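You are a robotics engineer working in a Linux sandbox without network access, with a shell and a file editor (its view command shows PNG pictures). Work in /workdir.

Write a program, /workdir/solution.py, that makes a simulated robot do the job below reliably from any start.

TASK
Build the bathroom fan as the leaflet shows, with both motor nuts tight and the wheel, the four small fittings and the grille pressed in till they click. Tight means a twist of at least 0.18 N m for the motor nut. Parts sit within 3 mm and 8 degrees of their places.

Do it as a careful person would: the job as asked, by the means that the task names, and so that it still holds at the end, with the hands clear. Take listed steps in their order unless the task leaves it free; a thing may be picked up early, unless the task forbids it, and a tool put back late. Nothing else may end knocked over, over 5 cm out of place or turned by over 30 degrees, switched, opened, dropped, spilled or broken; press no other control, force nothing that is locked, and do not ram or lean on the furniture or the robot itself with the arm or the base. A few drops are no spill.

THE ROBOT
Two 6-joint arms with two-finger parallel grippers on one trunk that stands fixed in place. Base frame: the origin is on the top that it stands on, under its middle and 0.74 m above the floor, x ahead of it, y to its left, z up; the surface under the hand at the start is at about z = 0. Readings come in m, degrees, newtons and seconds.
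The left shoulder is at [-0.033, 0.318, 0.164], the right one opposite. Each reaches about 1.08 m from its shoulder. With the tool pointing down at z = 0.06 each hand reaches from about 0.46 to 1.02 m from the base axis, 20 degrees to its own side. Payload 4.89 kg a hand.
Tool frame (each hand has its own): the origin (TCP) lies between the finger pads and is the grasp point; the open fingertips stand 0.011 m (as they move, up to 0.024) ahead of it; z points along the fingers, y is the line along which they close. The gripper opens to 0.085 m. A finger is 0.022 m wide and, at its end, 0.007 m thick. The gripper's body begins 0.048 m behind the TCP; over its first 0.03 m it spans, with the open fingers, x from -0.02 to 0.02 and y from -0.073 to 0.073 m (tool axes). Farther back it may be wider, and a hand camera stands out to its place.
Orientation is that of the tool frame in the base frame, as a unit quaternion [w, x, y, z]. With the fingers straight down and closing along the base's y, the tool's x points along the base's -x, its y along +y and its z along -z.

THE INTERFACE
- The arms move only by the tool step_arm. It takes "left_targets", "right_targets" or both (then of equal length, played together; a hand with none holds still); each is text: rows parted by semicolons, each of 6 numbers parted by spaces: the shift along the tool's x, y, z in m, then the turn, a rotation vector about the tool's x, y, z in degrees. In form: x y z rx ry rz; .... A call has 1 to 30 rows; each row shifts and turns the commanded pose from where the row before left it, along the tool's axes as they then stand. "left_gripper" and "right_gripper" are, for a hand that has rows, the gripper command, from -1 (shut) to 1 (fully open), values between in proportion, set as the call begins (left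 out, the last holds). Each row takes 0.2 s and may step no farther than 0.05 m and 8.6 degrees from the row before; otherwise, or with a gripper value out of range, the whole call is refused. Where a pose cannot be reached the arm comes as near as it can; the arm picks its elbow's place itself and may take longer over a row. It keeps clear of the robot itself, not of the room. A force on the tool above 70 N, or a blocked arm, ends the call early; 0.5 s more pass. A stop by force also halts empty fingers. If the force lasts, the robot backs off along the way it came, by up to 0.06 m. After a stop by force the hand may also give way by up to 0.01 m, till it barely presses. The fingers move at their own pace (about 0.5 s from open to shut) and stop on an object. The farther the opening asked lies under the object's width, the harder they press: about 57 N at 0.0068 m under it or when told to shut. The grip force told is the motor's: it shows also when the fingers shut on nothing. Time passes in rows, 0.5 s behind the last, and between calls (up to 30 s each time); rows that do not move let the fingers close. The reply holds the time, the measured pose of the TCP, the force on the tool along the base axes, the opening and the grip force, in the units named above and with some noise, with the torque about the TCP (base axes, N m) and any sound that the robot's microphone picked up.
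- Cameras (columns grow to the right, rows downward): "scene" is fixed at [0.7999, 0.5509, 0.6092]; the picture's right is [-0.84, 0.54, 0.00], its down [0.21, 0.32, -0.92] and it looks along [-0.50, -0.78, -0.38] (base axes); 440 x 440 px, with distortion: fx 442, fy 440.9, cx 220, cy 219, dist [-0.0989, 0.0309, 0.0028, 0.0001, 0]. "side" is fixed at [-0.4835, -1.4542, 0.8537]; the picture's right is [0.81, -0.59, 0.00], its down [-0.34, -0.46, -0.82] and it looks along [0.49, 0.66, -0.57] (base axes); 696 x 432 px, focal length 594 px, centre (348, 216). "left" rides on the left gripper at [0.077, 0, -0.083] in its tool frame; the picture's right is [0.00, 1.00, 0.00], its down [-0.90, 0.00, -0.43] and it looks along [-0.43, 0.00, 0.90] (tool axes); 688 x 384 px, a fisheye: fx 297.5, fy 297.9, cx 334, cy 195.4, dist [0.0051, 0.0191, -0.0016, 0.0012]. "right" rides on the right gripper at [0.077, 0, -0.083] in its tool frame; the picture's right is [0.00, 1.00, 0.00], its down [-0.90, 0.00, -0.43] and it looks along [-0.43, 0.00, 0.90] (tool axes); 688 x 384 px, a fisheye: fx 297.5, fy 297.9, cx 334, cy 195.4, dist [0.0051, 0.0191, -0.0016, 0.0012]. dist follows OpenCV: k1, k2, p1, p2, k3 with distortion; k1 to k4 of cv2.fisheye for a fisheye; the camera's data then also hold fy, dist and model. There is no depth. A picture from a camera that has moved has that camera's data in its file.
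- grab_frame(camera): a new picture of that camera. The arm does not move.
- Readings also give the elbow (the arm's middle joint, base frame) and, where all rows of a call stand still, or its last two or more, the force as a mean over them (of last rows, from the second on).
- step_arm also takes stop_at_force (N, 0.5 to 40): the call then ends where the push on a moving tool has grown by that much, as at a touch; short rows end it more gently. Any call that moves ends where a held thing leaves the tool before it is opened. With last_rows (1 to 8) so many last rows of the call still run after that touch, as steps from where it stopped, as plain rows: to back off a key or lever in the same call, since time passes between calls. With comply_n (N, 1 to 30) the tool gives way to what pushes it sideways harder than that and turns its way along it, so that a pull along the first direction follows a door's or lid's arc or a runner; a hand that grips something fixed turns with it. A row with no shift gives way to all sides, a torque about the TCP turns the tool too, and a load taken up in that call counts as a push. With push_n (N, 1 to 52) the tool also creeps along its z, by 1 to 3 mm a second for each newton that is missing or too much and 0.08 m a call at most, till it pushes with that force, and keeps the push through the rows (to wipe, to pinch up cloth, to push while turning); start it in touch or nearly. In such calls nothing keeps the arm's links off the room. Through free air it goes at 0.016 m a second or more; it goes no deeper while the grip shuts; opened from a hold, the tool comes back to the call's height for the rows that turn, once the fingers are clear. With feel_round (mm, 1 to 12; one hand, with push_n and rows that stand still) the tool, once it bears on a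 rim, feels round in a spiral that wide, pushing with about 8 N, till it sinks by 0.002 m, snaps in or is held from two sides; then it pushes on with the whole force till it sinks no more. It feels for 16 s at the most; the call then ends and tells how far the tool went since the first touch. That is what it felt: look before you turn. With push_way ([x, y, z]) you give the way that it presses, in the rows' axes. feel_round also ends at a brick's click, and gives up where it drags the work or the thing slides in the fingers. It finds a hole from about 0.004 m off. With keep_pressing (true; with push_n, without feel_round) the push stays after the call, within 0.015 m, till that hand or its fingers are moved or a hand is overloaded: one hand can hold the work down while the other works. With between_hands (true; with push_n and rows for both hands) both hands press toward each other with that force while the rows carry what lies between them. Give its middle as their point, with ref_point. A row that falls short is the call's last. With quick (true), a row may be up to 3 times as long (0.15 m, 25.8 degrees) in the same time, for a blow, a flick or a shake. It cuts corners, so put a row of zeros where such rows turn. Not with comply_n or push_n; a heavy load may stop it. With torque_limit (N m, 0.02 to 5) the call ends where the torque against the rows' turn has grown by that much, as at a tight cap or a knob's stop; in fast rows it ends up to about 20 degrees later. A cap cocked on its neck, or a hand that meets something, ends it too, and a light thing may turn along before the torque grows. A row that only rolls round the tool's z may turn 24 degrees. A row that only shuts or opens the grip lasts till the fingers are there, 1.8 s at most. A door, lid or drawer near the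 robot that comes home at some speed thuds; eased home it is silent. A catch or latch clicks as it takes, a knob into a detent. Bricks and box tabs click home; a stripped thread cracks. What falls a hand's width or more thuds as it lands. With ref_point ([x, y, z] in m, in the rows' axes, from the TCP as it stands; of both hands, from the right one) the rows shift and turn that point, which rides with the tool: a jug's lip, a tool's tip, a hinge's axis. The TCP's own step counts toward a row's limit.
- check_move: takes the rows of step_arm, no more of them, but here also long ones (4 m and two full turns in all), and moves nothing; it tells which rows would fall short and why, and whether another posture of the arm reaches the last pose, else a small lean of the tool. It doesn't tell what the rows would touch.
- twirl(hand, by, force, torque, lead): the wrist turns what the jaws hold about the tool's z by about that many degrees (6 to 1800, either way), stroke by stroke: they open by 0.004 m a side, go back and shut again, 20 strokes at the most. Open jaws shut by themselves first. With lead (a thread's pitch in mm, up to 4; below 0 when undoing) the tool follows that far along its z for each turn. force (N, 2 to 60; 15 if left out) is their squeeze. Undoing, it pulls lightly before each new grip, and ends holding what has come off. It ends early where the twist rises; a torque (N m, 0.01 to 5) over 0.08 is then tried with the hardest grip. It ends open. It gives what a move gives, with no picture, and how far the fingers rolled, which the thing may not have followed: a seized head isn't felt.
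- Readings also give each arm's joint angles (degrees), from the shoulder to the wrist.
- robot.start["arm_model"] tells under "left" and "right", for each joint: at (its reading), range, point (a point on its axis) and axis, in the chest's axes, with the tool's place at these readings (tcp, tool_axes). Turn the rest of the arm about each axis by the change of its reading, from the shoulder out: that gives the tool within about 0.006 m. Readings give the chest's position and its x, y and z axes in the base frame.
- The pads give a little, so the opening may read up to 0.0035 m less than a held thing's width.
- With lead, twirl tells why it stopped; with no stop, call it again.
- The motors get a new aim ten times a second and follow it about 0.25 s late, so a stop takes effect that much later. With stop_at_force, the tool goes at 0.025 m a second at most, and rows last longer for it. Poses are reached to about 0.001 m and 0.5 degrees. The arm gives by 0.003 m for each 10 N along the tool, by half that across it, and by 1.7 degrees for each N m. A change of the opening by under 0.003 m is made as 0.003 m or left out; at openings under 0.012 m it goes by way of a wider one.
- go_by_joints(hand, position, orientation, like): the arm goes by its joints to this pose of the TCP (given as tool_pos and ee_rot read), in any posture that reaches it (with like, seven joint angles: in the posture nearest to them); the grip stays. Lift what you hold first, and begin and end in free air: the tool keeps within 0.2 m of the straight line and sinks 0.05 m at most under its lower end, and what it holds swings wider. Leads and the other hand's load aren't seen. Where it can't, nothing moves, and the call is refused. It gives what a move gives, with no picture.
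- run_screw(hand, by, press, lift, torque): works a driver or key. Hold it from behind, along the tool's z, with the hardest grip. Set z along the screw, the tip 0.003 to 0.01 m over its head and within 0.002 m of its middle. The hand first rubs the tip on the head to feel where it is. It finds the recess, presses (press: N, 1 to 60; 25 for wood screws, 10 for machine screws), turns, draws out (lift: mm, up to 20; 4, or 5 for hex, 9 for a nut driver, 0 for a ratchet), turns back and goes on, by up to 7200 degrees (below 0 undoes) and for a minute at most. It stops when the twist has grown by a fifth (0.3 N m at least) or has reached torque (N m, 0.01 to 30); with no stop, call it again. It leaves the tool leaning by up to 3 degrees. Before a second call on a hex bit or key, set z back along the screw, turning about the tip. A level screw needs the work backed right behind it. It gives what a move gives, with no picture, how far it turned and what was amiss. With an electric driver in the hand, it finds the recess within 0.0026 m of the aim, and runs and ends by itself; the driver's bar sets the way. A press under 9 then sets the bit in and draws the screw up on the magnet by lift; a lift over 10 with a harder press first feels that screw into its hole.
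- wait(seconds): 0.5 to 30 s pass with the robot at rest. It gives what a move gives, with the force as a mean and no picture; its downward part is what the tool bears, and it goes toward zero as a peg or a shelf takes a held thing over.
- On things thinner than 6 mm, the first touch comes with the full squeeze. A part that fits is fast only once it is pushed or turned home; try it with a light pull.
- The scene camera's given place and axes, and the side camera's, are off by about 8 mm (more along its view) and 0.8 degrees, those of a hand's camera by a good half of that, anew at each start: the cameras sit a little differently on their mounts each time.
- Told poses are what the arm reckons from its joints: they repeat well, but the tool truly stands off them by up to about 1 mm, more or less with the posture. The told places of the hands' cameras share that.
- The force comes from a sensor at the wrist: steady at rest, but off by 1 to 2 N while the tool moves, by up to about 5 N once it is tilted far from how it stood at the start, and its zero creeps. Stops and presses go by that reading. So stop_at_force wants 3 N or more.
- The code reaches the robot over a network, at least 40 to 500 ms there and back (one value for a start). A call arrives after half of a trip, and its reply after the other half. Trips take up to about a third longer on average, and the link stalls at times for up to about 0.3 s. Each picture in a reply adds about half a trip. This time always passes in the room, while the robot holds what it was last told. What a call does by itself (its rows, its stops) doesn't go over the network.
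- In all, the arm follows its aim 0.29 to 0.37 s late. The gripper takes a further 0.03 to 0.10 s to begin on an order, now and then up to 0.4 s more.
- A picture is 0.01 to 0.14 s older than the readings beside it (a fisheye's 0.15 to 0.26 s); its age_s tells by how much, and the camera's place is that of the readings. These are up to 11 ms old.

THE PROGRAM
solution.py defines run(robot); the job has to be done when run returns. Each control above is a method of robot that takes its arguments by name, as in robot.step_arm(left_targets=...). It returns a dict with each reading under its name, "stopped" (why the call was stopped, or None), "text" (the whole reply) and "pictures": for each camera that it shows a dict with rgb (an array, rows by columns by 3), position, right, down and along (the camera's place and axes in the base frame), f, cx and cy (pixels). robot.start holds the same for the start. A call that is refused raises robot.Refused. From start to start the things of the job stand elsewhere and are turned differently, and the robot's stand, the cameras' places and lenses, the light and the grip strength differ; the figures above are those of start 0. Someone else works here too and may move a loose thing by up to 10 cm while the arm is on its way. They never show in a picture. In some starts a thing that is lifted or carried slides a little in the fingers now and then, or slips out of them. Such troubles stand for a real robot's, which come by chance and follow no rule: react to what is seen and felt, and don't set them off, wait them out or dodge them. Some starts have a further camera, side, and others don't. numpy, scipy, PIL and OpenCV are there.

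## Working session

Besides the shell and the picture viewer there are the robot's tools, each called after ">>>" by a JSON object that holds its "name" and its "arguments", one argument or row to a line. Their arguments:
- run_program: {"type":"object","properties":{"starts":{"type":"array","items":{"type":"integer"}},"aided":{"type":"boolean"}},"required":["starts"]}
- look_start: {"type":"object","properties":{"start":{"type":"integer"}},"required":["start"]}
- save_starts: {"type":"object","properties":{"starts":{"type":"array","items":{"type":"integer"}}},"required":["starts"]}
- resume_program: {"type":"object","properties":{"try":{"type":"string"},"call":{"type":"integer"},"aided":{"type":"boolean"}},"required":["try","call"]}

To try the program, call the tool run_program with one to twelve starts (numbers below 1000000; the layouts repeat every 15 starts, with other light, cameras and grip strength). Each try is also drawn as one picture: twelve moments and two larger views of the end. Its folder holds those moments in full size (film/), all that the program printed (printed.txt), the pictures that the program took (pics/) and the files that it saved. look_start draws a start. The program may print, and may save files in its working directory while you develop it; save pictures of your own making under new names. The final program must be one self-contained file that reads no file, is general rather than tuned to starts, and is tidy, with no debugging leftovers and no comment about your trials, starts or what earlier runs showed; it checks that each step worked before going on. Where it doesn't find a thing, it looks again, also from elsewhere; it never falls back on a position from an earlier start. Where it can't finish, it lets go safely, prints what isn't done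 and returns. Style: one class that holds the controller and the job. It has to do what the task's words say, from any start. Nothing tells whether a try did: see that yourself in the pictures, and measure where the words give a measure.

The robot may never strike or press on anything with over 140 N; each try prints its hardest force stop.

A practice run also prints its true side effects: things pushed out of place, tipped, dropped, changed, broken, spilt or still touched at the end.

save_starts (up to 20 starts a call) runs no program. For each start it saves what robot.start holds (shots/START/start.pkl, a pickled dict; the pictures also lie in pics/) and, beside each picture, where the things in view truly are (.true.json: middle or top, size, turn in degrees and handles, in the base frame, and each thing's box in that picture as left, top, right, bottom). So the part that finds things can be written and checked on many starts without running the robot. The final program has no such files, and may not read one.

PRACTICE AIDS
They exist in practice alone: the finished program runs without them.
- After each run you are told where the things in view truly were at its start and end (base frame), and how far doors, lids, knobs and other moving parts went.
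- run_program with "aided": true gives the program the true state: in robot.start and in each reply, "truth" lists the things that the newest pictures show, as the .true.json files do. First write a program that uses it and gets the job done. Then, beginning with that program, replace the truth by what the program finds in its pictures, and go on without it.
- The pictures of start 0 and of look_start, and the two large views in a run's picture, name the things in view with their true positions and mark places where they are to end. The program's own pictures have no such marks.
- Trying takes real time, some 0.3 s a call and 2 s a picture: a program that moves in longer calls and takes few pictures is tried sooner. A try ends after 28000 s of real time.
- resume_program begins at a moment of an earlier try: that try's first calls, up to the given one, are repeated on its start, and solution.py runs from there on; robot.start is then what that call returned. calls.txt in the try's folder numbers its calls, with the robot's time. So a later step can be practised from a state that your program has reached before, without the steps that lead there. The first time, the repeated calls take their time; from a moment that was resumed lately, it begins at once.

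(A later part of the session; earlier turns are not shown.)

```bash
cd /workdir && ls && wc -l src/*.py
```

```text
bank
build.py
dev
pics
runs
shots
solution.py
src
src_022
src_023
src_024
src_025
src_026
src_027
src_030
src_031
start0
tools
view
   86 src/a_head.py
  421 src/b_models.py
  226 src/c_motion.py
  407 src/d_vision.py
  189 src/e_plan.py
  278 src/f_job.py
 1607 total
```

```bash
cd /workdir && cat src/a_head.py src/b_models.py
```

```text
"""Builds the bathroom fan in the leaflet's order.

Every thing is a small solid model that is fitted to the edges in the hand cameras' pictures.
The right hand does the work; the left one is parked out of its way.
Poses are 4 x 4 matrices in metres and angles are degrees; the models are written in millimetres.
"""
import contextlib
import functools
import heapq
import itertools
import time
from operator import attrgetter
from types import SimpleNamespace as Record

import cv2
import numpy as np
from numpy.linalg import inv, norm
from scipy.spatial.transform import Rotation


def shift(x=0.0, y=0.0, z=0.0):
    pose = np.eye(4)
    pose[:3, 3] = x, y, z
    return pose


def turn(x=0.0, y=0.0, z=0.0):
    pose = np.eye(4)
    pose[:3, :3] = cv2.Rodrigues(np.radians([x, y, z], dtype=float))[0]
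    return pose


def turn_of(pose):
    return Rotation.from_matrix(pose[:3, :3]).as_rotvec(degrees=True)


def carry(pose, points):
    return np.asarray(points) @ pose[:3, :3].T + pose[:3, 3]


def wrap(angle, period=360):
    return (angle + period / 2) % period - period / 2


def bearing(vector):
    return np.degrees(np.arctan2(vector[1], vector[0]))


def heading_to(angle):
    return np.array([np.cos(np.radians(angle)), np.sin(np.radians(angle)), 0.0])


def hanging(point, yaw, lean=0.0):
    """A tool pose with the fingers down. The camera looks toward yaw; a positive lean lifts it."""
    return shift(*point) @ turn(z=yaw) @ turn(y=180 + lean)


def yaw_of(pose):
    return bearing(pose[:3, 1]) - 90


def raised(pose, height):
    return shift(z=height) @ pose


def apart(first, second):
    """The distance and the angle between two poses."""
    return norm(first[:3, 3] - second[:3, 3]), norm(turn_of(inv(first) @ second))


def cheapest_first(options, surcharge):
    """Yields the items of (cost, item) pairs by their full cost, working out a surcharge only once it matters."""
    queue = sorted((cost, number, False) for number, (cost, _) in enumerate(options))
    while queue:
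        cost, number, complete = heapq.heappop(queue)
        if complete and cost < np.inf:
            yield options[number][1]
        elif not complete:
            heapq.heappush(queue, (cost + surcharge(options[number][1]), number, True))


def rows(start, poses):
    steps = [inv(a) @ b for a, b in zip([start] + poses, poses)]
    return '; '.join(' '.join(f'{value:.6f}' for value in [*step[:3, 3], *turn_of(step)]) for step in steps)


# ---- solid models

def box(x0, x1, y0, y1, z0, z1, colour):
    low, high = np.sort([[x0, y0, z0], [x1, y1, z1]], axis=0) / 1000
    return Record(round=False, low=low, high=high, colour=colour)


def tube(u, v, radius, w0, w1, colour, bore=0.0, axis=2):
    """A cylinder from w0 to w1 along the given axis; u and v place it on the two axes that follow."""
    order = [(axis + 1) % 3, (axis + 2) % 3, axis]
    back = np.argsort(order)
    low = np.array([u - radius, v - radius, w0])[back] / 1000
    high = np.array([u + radius, v + radius, w1])[back] / 1000
    return Record(round=True, low=low, high=high, colour=colour, order=order, back=back,
                  radius=radius / 1000, bore=bore / 1000, half=(w1 - w0) / 2000)


def frame(x, y, half_x, half_y, wall, z0, z1, colour):
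    """Four walls round an opening of the given half sizes."""
    out_x, out_y = half_x + wall, half_y + wall
    return ([box(x + s * half_x, x + s * out_x, y - out_y, y + out_y, z0, z1, colour) for s in (-1, 1)]
            + [box(x - out_x, x + out_x, y + s * half_y, y + s * out_y, z0, z1, colour) for s in (-1, 1)])


def solid(parts, colour, period=0, tipped=()):
    """A thing's model, its main part first. Its colour is what gives it away in a picture, and it looks the same
    after a turn by period about z (0: round). Tipped lists the turns about x, then y, in which it may also lie."""
    low, high = np.min([part.low for part in parts], axis=0), np.max([part.high for part in parts], axis=0)
    return Record(parts=parts, colour=colour, period=period, size=high - low, centre=(low + high) / 2,
                  corners=np.array(list(itertools.product(*zip(low, high)))), radius=norm(high - low) / 2,
                  rests=[turn(y=y) @ turn(x=x) for x, y in [(0, 0), *tipped]])


def step(seat, entry, lodged, handle, bite, widths, top, spread, clicks=False):
    """How a part goes in. Its foot ends at the seat, in the housing's frame; it first meets the housing at
    the height of entry and is surely caught at that of lodged. The fingertips go a bite past its handle, where
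    it has the given widths across its y and its x. They press on it at the height of top, a spread apart."""
    return Record(seat=shift(*np.divide(seat, 1000)), travel=(entry - seat[2]) / 1000, lodged=(lodged - seat[2]) / 1000,
                  handle=np.divide(handle, 1000), bite=bite / 1000, widths=np.divide(widths, 1000), top=top / 1000,
                  spread=spread / 1000, clicks=clicks)


def moved(part, offset):
    return Record(**{**vars(part), 'low': part.low + offset, 'high': part.high + offset})


WOOD, RIM, PLANK = (165, 140, 100), (186, 140, 92), (207, 180, 132)
WHITE, STEEL, GREY = (216, 214, 200), (162, 165, 162), (122, 127, 126)
SLATE, BLACK = (68, 68, 65), (33, 33, 31)
RED, ORANGE, COPPER = (204, 82, 62), (226, 102, 38), (160, 96, 58)
YELLOW, BRASS, BLUE = (225, 174, 42), (208, 161, 68), (66, 99, 162)
SHADOW = (0.56, 0.5, 0.4)  # what is left of a colour where only the table lights it
ON_HEAD, ON_SIDE, ON_FRONT, ON_BACK = (180, 0), (90, 0), (0, 90), (0, -90)

MODELS = {
    'housing': solid(
        frame(0, 0, 97.6, 92.6, 2.4, 0, 82, GREY) + [box(-100, 100, -95, 95, 0, 3, GREY)]
        + [tube(0, 40.5, 31, 97.3, 100.3, BLACK, axis=0),
           box(38.5, 81.5, -87.5, -52.5, 3, 40, BLACK), tube(60, -70, 12.6, 46, 49, WHITE, bore=8.5),
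           box(-81.5, -38.5, -87.5, -52.5, 3, 40, BLACK), *frame(-60, -70, 12.5, 10.5, 3, 40, 49, WHITE),
           box(38.5, 81.5, 52.5, 87.5, 3, 40, BLACK), *frame(60, 70, 18.5, 10.5, 3, 40, 49, BLUE),
           box(-81.5, -38.5, 52.5, 91.5, 3, 40, BLACK), tube(-60, 70, 16.2, 40, 49, BLACK, bore=13)]
        + [part for s in (-1, 1) for part in (
            tube(62 * s, 0, 9, 3, 20, STEEL), tube(62 * s, 0, 3, 20, 45, STEEL),
            box(100, 109, 43.5 * s, 49 * s, 0, 60, GREY), box(107, 109, 37.5 * s, 49 * s, 0, 60, GREY))],
        GREY, 360),
    'board': solid(frame(0, 0, 129, 144, 6, 0, 12, RIM) + [box(-130, 130, -145, 145, 0, 6, PLANK)], PLANK, 180),
    'foot': solid([tube(0, 0, 75, 0, 20, SLATE), tube(0, 0, 60, 20, 230, SLATE)], SLATE),
    'mount': solid([tube(0, 0, 11, 0, 12, RED, bore=3.5)], RED, 0, [ON_SIDE]),
    'motor': solid(
        [box(-28, 28, -18, 18, 0, 39.8, SLATE), box(-75, 75, -14, 14, 24.5, 26.5, STEEL),
         box(-14, 14, -25.5, 25.5, 8, 35, COPPER), tube(0, 0, 10.5, 39.8, 42.5, STEEL),
         tube(0, 0, 6.75, 42.5, 46, STEEL), tube(0, 0, 3, 46, 64, STEEL),
         tube(-62, 0, 4, 25, 26.6, SLATE), tube(62, 0, 4, 25, 26.6, SLATE)],
        GREY, 180, [ON_SIDE, (128, 0)]),
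    'nut': solid(
        [tube(0, 0, 12.2, 3.4, 15, BRASS), tube(0, 0, 7.9, 0, 3.4, BRASS), tube(0, 0, 3.3, -0.05, 15.05, BLACK)],
        BRASS, 0, [ON_HEAD, ON_SIDE]),
    'wheel': solid(
        [tube(0, 0, 50.4, 0, 2.5, WHITE), tube(0, 0, 49.4, 2.5, 21, STEEL, bore=42.3),
         tube(0, 0, 50.4, 21, 22, WHITE, bore=46), tube(0, 0, 9, 2.5, 26, WHITE), tube(0, 0, 3, 25, 26.05, SLATE)],
        WHITE),
    'gland': solid([tube(0, 0, 11.6, 7.3, 28, ORANGE, bore=5.7), tube(0, 0, 7.5, 0, 7.3, ORANGE)],
                   ORANGE, 0, [ON_HEAD, ON_SIDE]),
    'receptacle': solid(
        [box(-12, 12, -9.8, 9.8, 0, 30, WHITE)]
        + [box(x - 0.75, x + 0.75, -4, 4, 29, 30.05, BLACK) for x in (-5.8, 5.8)],
        WHITE, 180, [ON_HEAD, ON_SIDE, ON_FRONT]),
    'sensor': solid(
        [box(-18, 18, -10, 10, 1.7, 28, BLUE), box(-16, 16, -8, 8, 0, 1.7, BLUE), tube(0, 0, 5.6, 28, 32, WHITE)]
        + [box(x - 0.5, x + 0.5, -6, 6, 27, 28.05, BLACK) for x in (-15.5, -12.7, -9.9, 9.9, 12.7, 15.5)],
        BLUE, 180, [ON_HEAD, ON_SIDE, ON_FRONT]),
    'capacitor': solid([tube(0, 0, 12.6, 0, 35.6, YELLOW), tube(0, 0, 9, 35.6, 37, BLACK)],
                       YELLOW, 0, [ON_HEAD, ON_SIDE]),
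    'collar': solid(
        [box(-21, -17, -42, 42, 0, 75.5, SLATE), tube(0, 37.5, 34, -17, 21, SLATE, bore=30.6, axis=0),
         box(-17, 19, -11, 11, 0, 4.5, SLATE), box(-5, 19, -4, 4, 70, 89, SLATE),
         tube(0, 37.5, 30.6, -21.1, -16.9, GREY, axis=0)], SLATE, 360, [ON_FRONT, ON_BACK, (90, 12), (-90, 12)]),
    'grille': solid(
        [box(-111, 111, -106, 106, 7.5, 14, WHITE), box(-97, 97, -92, 92, 0, 7.5, WHITE),
         tube(0, 0, 20, 14, 32.7, WHITE), tube(0, 0, 12, 32, 33, STEEL)]
        + [box(-90, 90, 73.3 * s, 76.7 * s, 13, 14.05, SLATE) for s in (-1, 1)],
        WHITE, 180),
}

STEPS = {
    'mount 1': step((-62, 0, 20), 45, 40, (0, 0, 7), 5, [22], 12, 10),
    'mount 2': step((62, 0, 20), 45, 40, (0, 0, 7), 5, [22], 12, 10),
    'motor': step((0, 0, 8), 21, 16, (0, 0, 23), 11, [52, 0], 40, 26),
    'nut 1': step((-62, 0, 34.5), 45, 42.5, (0, 0, 9.5), 6.5, [25.8], 15, 10),
    'nut 2': step((62, 0, 34.5), 45, 42.5, (0, 0, 9.5), 6.5, [25.8], 15, 10),
    'wheel': step((0, 0, 54), 72, 66, (0, 0, 17), 10, [18], 25.5, 8, clicks=True),
    'gland': step((60, -70, 40), 49, 45, (0, 0, 19), 7, [23.6], 28, 10, clicks=True),
    'receptacle': step((-60, -70, 40), 49, 45, (0, 0, 19), 7, [20, 24], 30, 8, clicks=True),
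    'sensor': step((60, 70, 40), 49, 45, (0, 0, 19), 7, [20, 36], 28, 17, clicks=True),
    'capacitor': step((-60, 70, 40), 49, 45.5, (0, 0, 22), 8, [25], 37, 8, clicks=True),
    'collar': step((122.3, 0, 3), 60, 10, (7.5, 0, 81), 8, [8, 0], 89.3, 0),
    'grille': step((0, 0, 75), 82, 79, (0, 0, 24), 8, [40], 32.7, 26, clicks=True),
}
# Further grips for a big part that has fallen over: the handle, the axis to close along, the bite and the width.
SPARE_GRIPS = {'collar': [((2, 0, 37.5), 'y', 3, 68), ((0, 0, 37.5), 'x', -20, 42), ((6, 0, 85), 'y', 2, 8),
                          ((-19, 0, 37.75), 'z', 9, 75.5)],
               'motor': [((0, 0, 36), 'x', 0, 56), ((0, 0, 10), 'x', 0, 56)]}
CLOSING = {'x': turn(z=90), 'y': turn(), 'z': turn(x=90)}
BIG_PARTS = ('motor', 'wheel', 'collar', 'grille')
BOARDS = ('board 1', 'board 2')

UP = np.array([0.0, 0.0, 1.0])
WIDEST = 0.085
GIVE = 0.0003  # m that the arm yields to each newton
TIGHT = 0.22  # N m, with a margin over the 0.18 that a nut needs
WRIST_LENGTH, WRIST_OFFSET = 0.242, 0.134
PARKING = (0.38, 0.34, 0.33)
SAFE_HEIGHT, HOVER = 0.122, 0.05
SURVEY = ((0.30, -0.99, -90), (0.33, -0.83, -90), (0.33, -0.60, -30), (0.30, -0.37, 40), (0.28, -0.20, 90))
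SLANTING = (-10, 50, 35)  # leans at which the camera sees a thing's side as well as its top
CAMERA_SLACK = (6, 6, 6, 1, 1, 1)
BENCH = Record(low=(-0.02, -1.1), high=(0.52, -0.02))  # where things are laid out
TABLE = Record(low=(-0.08, -1.14), high=(0.72, 0.0))  # where a dropped thing may end up


def kind_of(name):
    return name.split()[0]


def respun(model, pose):
    """A round model's pose, spun about its own axis till its x is level."""
    return pose if model.period else pose @ turn(z=bearing(pose[2, :2]) - 90)


def bottom(model, pose):
    """The height of a model's lowest point."""
    def depth(part):
        spans = abs(pose[2, :3]) * (part.high - part.low) / 2
        return norm(spans[part.order[:2]]) + spans[part.order[2]] if part.round else spans.sum()
    return min(carry(pose, (part.low + part.high) / 2)[2] - depth(part) for part in model.parts)


def at_rest(model, pose, floor):
    """The nearest pose in which the model lies at rest on a floor of this height."""
    middle, pose = carry(pose, model.centre), respun(model, pose).copy()
    ups = [(rest @ turn(z=spin))[2, :3] for rest in model.rests for spin in range(0, 360, model.period or 360)]
    ups += [axis for axis in np.vstack([np.eye(3), -np.eye(3)]) if max(np.dot(ups, axis)) < 0.95]
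    up = max(ups, key=lambda way: way @ pose[2, :3])
    pose[:3, :3] = Rotation.align_vectors(UP, pose[:3, :3] @ up)[0].as_matrix() @ pose[:3, :3]
    return shift(*(middle - carry(pose, model.centre))[:2], floor - bottom(model, pose)) @ pose


def turned_over(model, pose):
    """The pose end for end, with the main part staying in its place."""
    middle = (model.parts[0].low + model.parts[0].high) / 2
    return respun(model, pose @ shift(*middle) @ turn(*ON_HEAD) @ shift(*-middle))


def tilt_of(pose):
    return np.degrees(np.arccos(np.clip(pose[2, 2], -1, 1)))


def fingertip(gap):
    """How far the fingertips stand ahead of the tool's origin at this opening."""
    return np.sqrt(0.0575 ** 2 - (gap / 2 - 0.0057) ** 2) - 0.033


@functools.cache
def hand_pieces(gap):
    """The gripper and its camera as convex pieces, each given by points on it in the tool's frame."""
    g, t = gap * 500, fingertip(gap) * 1000
    knuckle = 60 + 0.35 * g
    finger = [(-11, 11, [(g, t), (g + 7.5, t), (g + 7.5, t - 44), (g, t - 44)]),
              (-11, 11, [(g + 7, t - 6), (g + 12.5, t - 8), (g + 13, t - 44), (g + 7, t - 44)]),
              (-14, 14, [(g, t - 38), (g + 13, t - 38), (g + 20, t - 44), (g + 31, t - 44), (g + 31, t - 58),
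                         (g, t - 58)]),
              (-14, 14, [(g + 14, t - 50), (g + 31, t - 44), (knuckle, -62), (knuckle, -80), (40, -85)]),
              (-20, 20, [(g - 2, t - 50), (g + 14, t - 50), (22, -85), (4, -85)])]
    body = [(-20, 20, [(-25, -48), (25, -48), (42, -85), (-42, -85)]),
            (-38, 38, [(-38, -100), (38, -100), (38, -160), (-38, -160)]),
            (-56, -30, [(-20, -83), (20, -83), (20, -120), (-20, -120)]),
            (35, 98, [(-28, -77), (28, -77), (28, -125), (-28, -125)])]
    pieces = []
    for x0, x1, outline in finger + [(a, b, np.multiply(o, (-1, 1))) for a, b, o in finger] + body:
        spacing = 3 if min(z for _, z in outline) > -100 else 8
        ring = np.vstack([np.linspace(a, b, int(norm(a - b) / spacing) + 2)
                          for a, b in zip(np.array(outline), np.roll(outline, -1, axis=0))])
        pieces.append(np.vstack([np.c_[np.full(len(ring), x), ring]
                                 for x in np.linspace(x0, x1, (x1 - x0) // spacing + 2)]) / 1000)
    return pieces


def hand_points(gap):
    return np.vstack(hand_pieces(round(gap, 3)))


def pad_corners(tool, gap):
    """Where the two ends of the fingertips' edge are, the lower one first."""
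    corners = carry(tool, [(x, 0, fingertip(gap)) for x in (-0.011, 0.011)])
    return corners[corners[:, 2].argsort()]


def workable(tool):
    """Whether the tool hangs steeply enough, with its camera well off the bench."""
    return tool[2, 2] < -0.46 and tool[2, 0] > -0.65 and abs(tool[2, 1]) < 0.55


def off_leaflet(points):
    """How far points lie in front of the leaflet's sloping face, and how far beside it."""
    x, y, z = np.moveaxis(points, -1, 0)
    return 0.9 * (0.52 + 0.5 * z - x), abs(y + 0.555) - 0.24


def distances(model, points):
    """How far each point, in the model's frame, lies outside each of its parts (below zero: inside)."""
    gaps = []
    for part in model.parts:
        local = points - (part.low + part.high) / 2
        if part.round:
            u, v, w = local[:, part.order].T
            out = np.hypot(u, v)
            excess = np.c_[np.maximum(out - part.radius, part.bore - out if part.bore else -1), abs(w) - part.half]
        else:
            excess = abs(local) - (part.high - part.low) / 2
        gaps.append(norm(np.maximum(excess, 0), axis=1) + np.minimum(excess.max(axis=1), 0))
    return np.array(gaps)


# ---- pictures of the models

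def camera_pose(picture):
    pose, axes = shift(*picture['position']), [picture[axis] for axis in ('right', 'down', 'along')]
    pose[:3, :3] = Rotation.from_matrix(np.transpose(axes)).as_matrix()
    return pose


def project(view, points):
    """The pixels at which the fisheye camera sees these points."""
    local = carry(inv(view.pose), points)
    out = np.maximum(np.hypot(local[..., 0], local[..., 1]), 1e-12)
    angle = np.arctan2(out, local[..., 2])
    return view.centre + view.focal * local[..., :2] * (angle * np.polyval(view.lens, angle ** 2) / out)[..., None]


def sight(view, pixels):
    """The directions in which these pixels look."""
    flat = (np.asarray(pixels, float) - view.centre) / view.focal
    out = angle = np.maximum(norm(flat, axis=-1, keepdims=True), 1e-9)
    for _ in range(8):
        angle = out / np.polyval(view.lens, angle ** 2)
    return np.concatenate([flat * np.sin(angle) / out, np.cos(angle)], axis=-1) @ view.pose[:3, :3].T


def sample(image, pixels):
    pixels = pixels.astype(np.float32)
    return cv2.remap(image, pixels[..., 0], pixels[..., 1], cv2.INTER_LINEAR)


def shade(rgb):
    """Colours as their hue and a little of their brightness, both measured from the table's wood."""
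    level = np.log((np.asarray(rgb, np.float32) + 4) / np.float32(np.add(WOOD, 4)))
    hue, brightness = level[..., ::2] - level[..., 1:2], level.mean(axis=-1, keepdims=True)
    return np.concatenate([hue / (norm(hue, axis=-1, keepdims=True) + 0.5), brightness / 5], axis=-1)


def likeness(first, second):
    return np.exp(-((first - second) ** 2).sum(axis=-1) / 0.05)


def grain(image, blur):
    """Which way the edges run at each pixel, as the cosine and sine of twice their angle."""
    level = np.log(image + 12)
    across, down = cv2.Sobel(level, -1, 1, 0, scale=1 / 8), cv2.Sobel(level, -1, 0, 1, scale=1 / 8)
    xx, yy, xy = (cv2.blur(product.sum(axis=2), (3, 3)) for product in (across ** 2, down ** 2, across * down))
    return cv2.GaussianBlur(np.dstack([xx - yy, 2 * xy]) / (xx + yy + 0.004)[..., None], (0, 0), blur)


def bench_grid(cell, height, area=BENCH):
    x, y = np.meshgrid(*(np.arange(a, b, cell) for a, b in zip(area.low, area.high)))
    return np.dstack([x, y, np.full_like(x, height)])


def hits(part, origin, rays):
    """Yields the rays that meet each face of a part, with their depths and the face's normals."""
    first, second = (part.low - origin) / rays, (part.high - origin) / rays
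    near = np.minimum(first, second)
    depth = near.max(axis=1)
    met = np.flatnonzero(depth < np.maximum(first, second).min(axis=1))
    if not part.round:
        yield met, depth[met], np.eye(3)[near[met].argmax(axis=1)] * -np.sign(rays[met])
        return
    start, rays = (origin - (part.low + part.high) / 2)[part.order], rays[met][:, part.order]
    a, b = (rays[:, :2] ** 2).sum(axis=1), rays[:, :2] @ start[:2]
    for radius, side in ((part.radius, 1), (part.bore, -1))[:2 if part.bore else 1]:
        root = b * b - a * (start[:2] @ start[:2] - radius ** 2)
        depth = (-b - side * np.sqrt(np.maximum(root, 0))) / a
        point = start + depth[:, None] * rays
        good = (root > 0) & (abs(point[:, 2]) < part.half)
        yield met[good], depth[good], (point[good] * (side / radius, side / radius, 0))[:, part.back]
    facing = -np.sign(rays[:, 2])
    depth = (facing * part.half - start[2]) / rays[:, 2]
    out = norm(start[:2] + depth[:, None] * rays[:, :2], axis=1)
    good = (out < part.radius) & (out >= part.bore)
    yield met[good], depth[good], np.outer(facing[good], (0, 0, 1))[:, part.back]


def render(scene, origin, rays):
    """What each ray meets among the scene's (model, pose) pairs, or else on the table: its depth, its
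    colour, how much light that gets, and the number of the thing (-1 for the table)."""
    depth = origin[2] / np.maximum(-rays[:, 2], 1e-3) + 0.01
    colour, light, owner = np.full((len(rays), 3), WOOD, float), np.ones(len(rays)), np.full(len(rays), -1)
    for number, (model, pose) in enumerate(scene):
        toward = carry(pose, model.centre) - origin
        near = np.flatnonzero(toward @ toward - (rays @ toward) ** 2 < model.radius ** 2)
        start, local = carry(inv(pose), origin), rays[near] @ pose[:3, :3] + 1e-12
        for part in model.parts if len(near) else ():
            for met, far, normals in hits(part, start, local):
                front = (far > 0) & (far < depth[near[met]])
                index = near[met[front]]
                depth[index], colour[index], owner[index] = far[front], part.colour, number
                light[index] = 0.62 + 0.38 * np.maximum(normals[front] @ pose[2, :3], -0.5)
    return Record(depth=depth, colour=colour, light=light, owner=owner)


def wireframe(model, origin, spacing):
    """Points on a model's edges and on its cylinders' outlines as seen from origin, with their tangents."""
    points, tangents = [], []

    def line(a, b):
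        count = int(norm(b - a) / spacing + 0.5)
        points.append(a + np.outer((np.arange(count) + 0.5) / max(count, 1), b - a))
        tangents.append(np.tile((b - a) / norm(b - a), (count, 1)))

    for part in model.parts:
        if not part.round:
            corners = np.array(list(itertools.product(*zip(part.low, part.high))))
            for corner, bit in itertools.product(range(8), (1, 2, 4)):
                if not corner & bit:
                    line(corners[corner], corners[corner | bit])
            continue
        middle, axes = (part.low + part.high) / 2, np.eye(3)[part.order]
        for radius, end in itertools.product(filter(None, (part.radius, part.bore)), (-part.half, part.half)):
            angles = np.linspace(0, 2 * np.pi, max(10, int(2 * np.pi * radius / spacing)), endpoint=False)
            points.append(middle + end * axes[2] + radius * np.c_[np.cos(angles), np.sin(angles)] @ axes[:2])
            tangents.append(np.c_[-np.sin(angles), np.cos(angles)] @ axes[:2])
        seen_from = axes[:2] @ (origin - middle)
        spread = np.degrees(np.arccos(min(1, part.radius / max(norm(seen_from), 1e-9))))
        for side in (-spread, spread):
            flank = middle + part.radius * heading_to(bearing(seen_from) + side) @ axes
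            line(flank - part.half * axes[2], flank + part.half * axes[2])
    return np.vstack(points), np.vstack(tangents)


def outline_of(model, margin=0.0):
    points = wireframe(model, model.centre, 0.003)[0]
    return points + margin * np.sign(points - model.centre)


def unit(vectors):
    return vectors / np.maximum(norm(vectors, axis=-1, keepdims=True), 1e-12)


def expected_edges(view, model, pose, others):
    """The model's edge points that should show in a view, with their pixels, normals and steps in colour."""
    origin = view.pose[:3, 3]
    spacing = max(model.radius / 30, norm(carry(pose, model.centre) - origin) / 150)
    points, tangents = wireframe(model, carry(inv(pose), origin), spacing)
    points, tangents = carry(pose, points), tangents @ pose[:3, :3].T
    pixels, rays = project(view, points), unit(points - origin)
    across = np.cross(rays, tangents)
    keep = (sample(view.clear, pixels[None])[0] > 0.99) & (norm(across, axis=1) > 0.3)
    points, tangents, pixels, rays, across = points[keep], tangents[keep], pixels[keep], rays[keep], unit(across[keep])
    sides = render([(model, pose)] + others, origin, unit(np.vstack([rays + 0.002 * across, rays - 0.002 * across])))
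    depths, colours = sides.depth.reshape(2, -1), (sides.colour * sides.light[:, None]).reshape(2, -1, 3)
    distance, change = norm(points - origin, axis=1), colours[0] - colours[1]
    keep = ((abs(depths.min(axis=0) - distance) < 0.007) & (depths.max(axis=0) > distance - 0.0015)
            & (norm(change, axis=1) > 18) & (sides.owner.reshape(2, -1) == 0).any(axis=0))
    points, pixels = points[keep], pixels[keep]
    normals = unit(project(view, points + 1e-4 * tangents[keep]) - pixels)[:, ::-1] * (-1, 1)
    normals *= np.sign(((project(view, points + 1e-4 * across[keep]) - pixels) * normals).sum(axis=1))[:, None]
    return Record(points=points, pixels=pixels, normals=normals, change=unit(change[keep]),
                  leeway=np.maximum(1.1, 0.0006 * view.focal[0] / distance[keep]))


def weightiest(fits):
    return max(fits, key=attrgetter('weight'))


def match_edges(view, edges, span):
    """How many pixels along its normal each edge truly lies, and how much to trust that."""
    offsets = np.arange(-span - 1, span + 1.01, 0.5)
    line = edges.pixels[:, None] + offsets[:, None] * edges.normals[:, None]
    along = edges.normals[:, None, ::-1] * (-1, 1)
    profile = sum(sample(view.image, line + k * along) for k in (-1, 0, 1)) / 3
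    slope, offsets = profile[:, 2:] - profile[:, :-2], offsets[1:-1]
    strength = np.maximum((slope * edges.change[:, None]).sum(axis=2), 0.35 * norm(slope, axis=2))
    before, peak, after = strength[:, :-2], strength[:, 1:-1], strength[:, 2:]
    merit = np.where((peak > before) & (peak >= after) & (peak > 3.5), np.sqrt(peak), 0)
    merit *= np.exp(-(offsets[1:-1] / span) ** 2)
    best = np.arange(len(merit)), merit.argmax(axis=1)
    bend = np.minimum(before[best] - 2 * peak[best] + after[best], -1e-6)
    found = offsets[1:-1][best[1]] + 0.25 * np.clip((before[best] - after[best]) / bend, -2, 2)
    return found, np.where(merit[best] > 0, np.minimum(peak[best] / 20, 1), 0)
```

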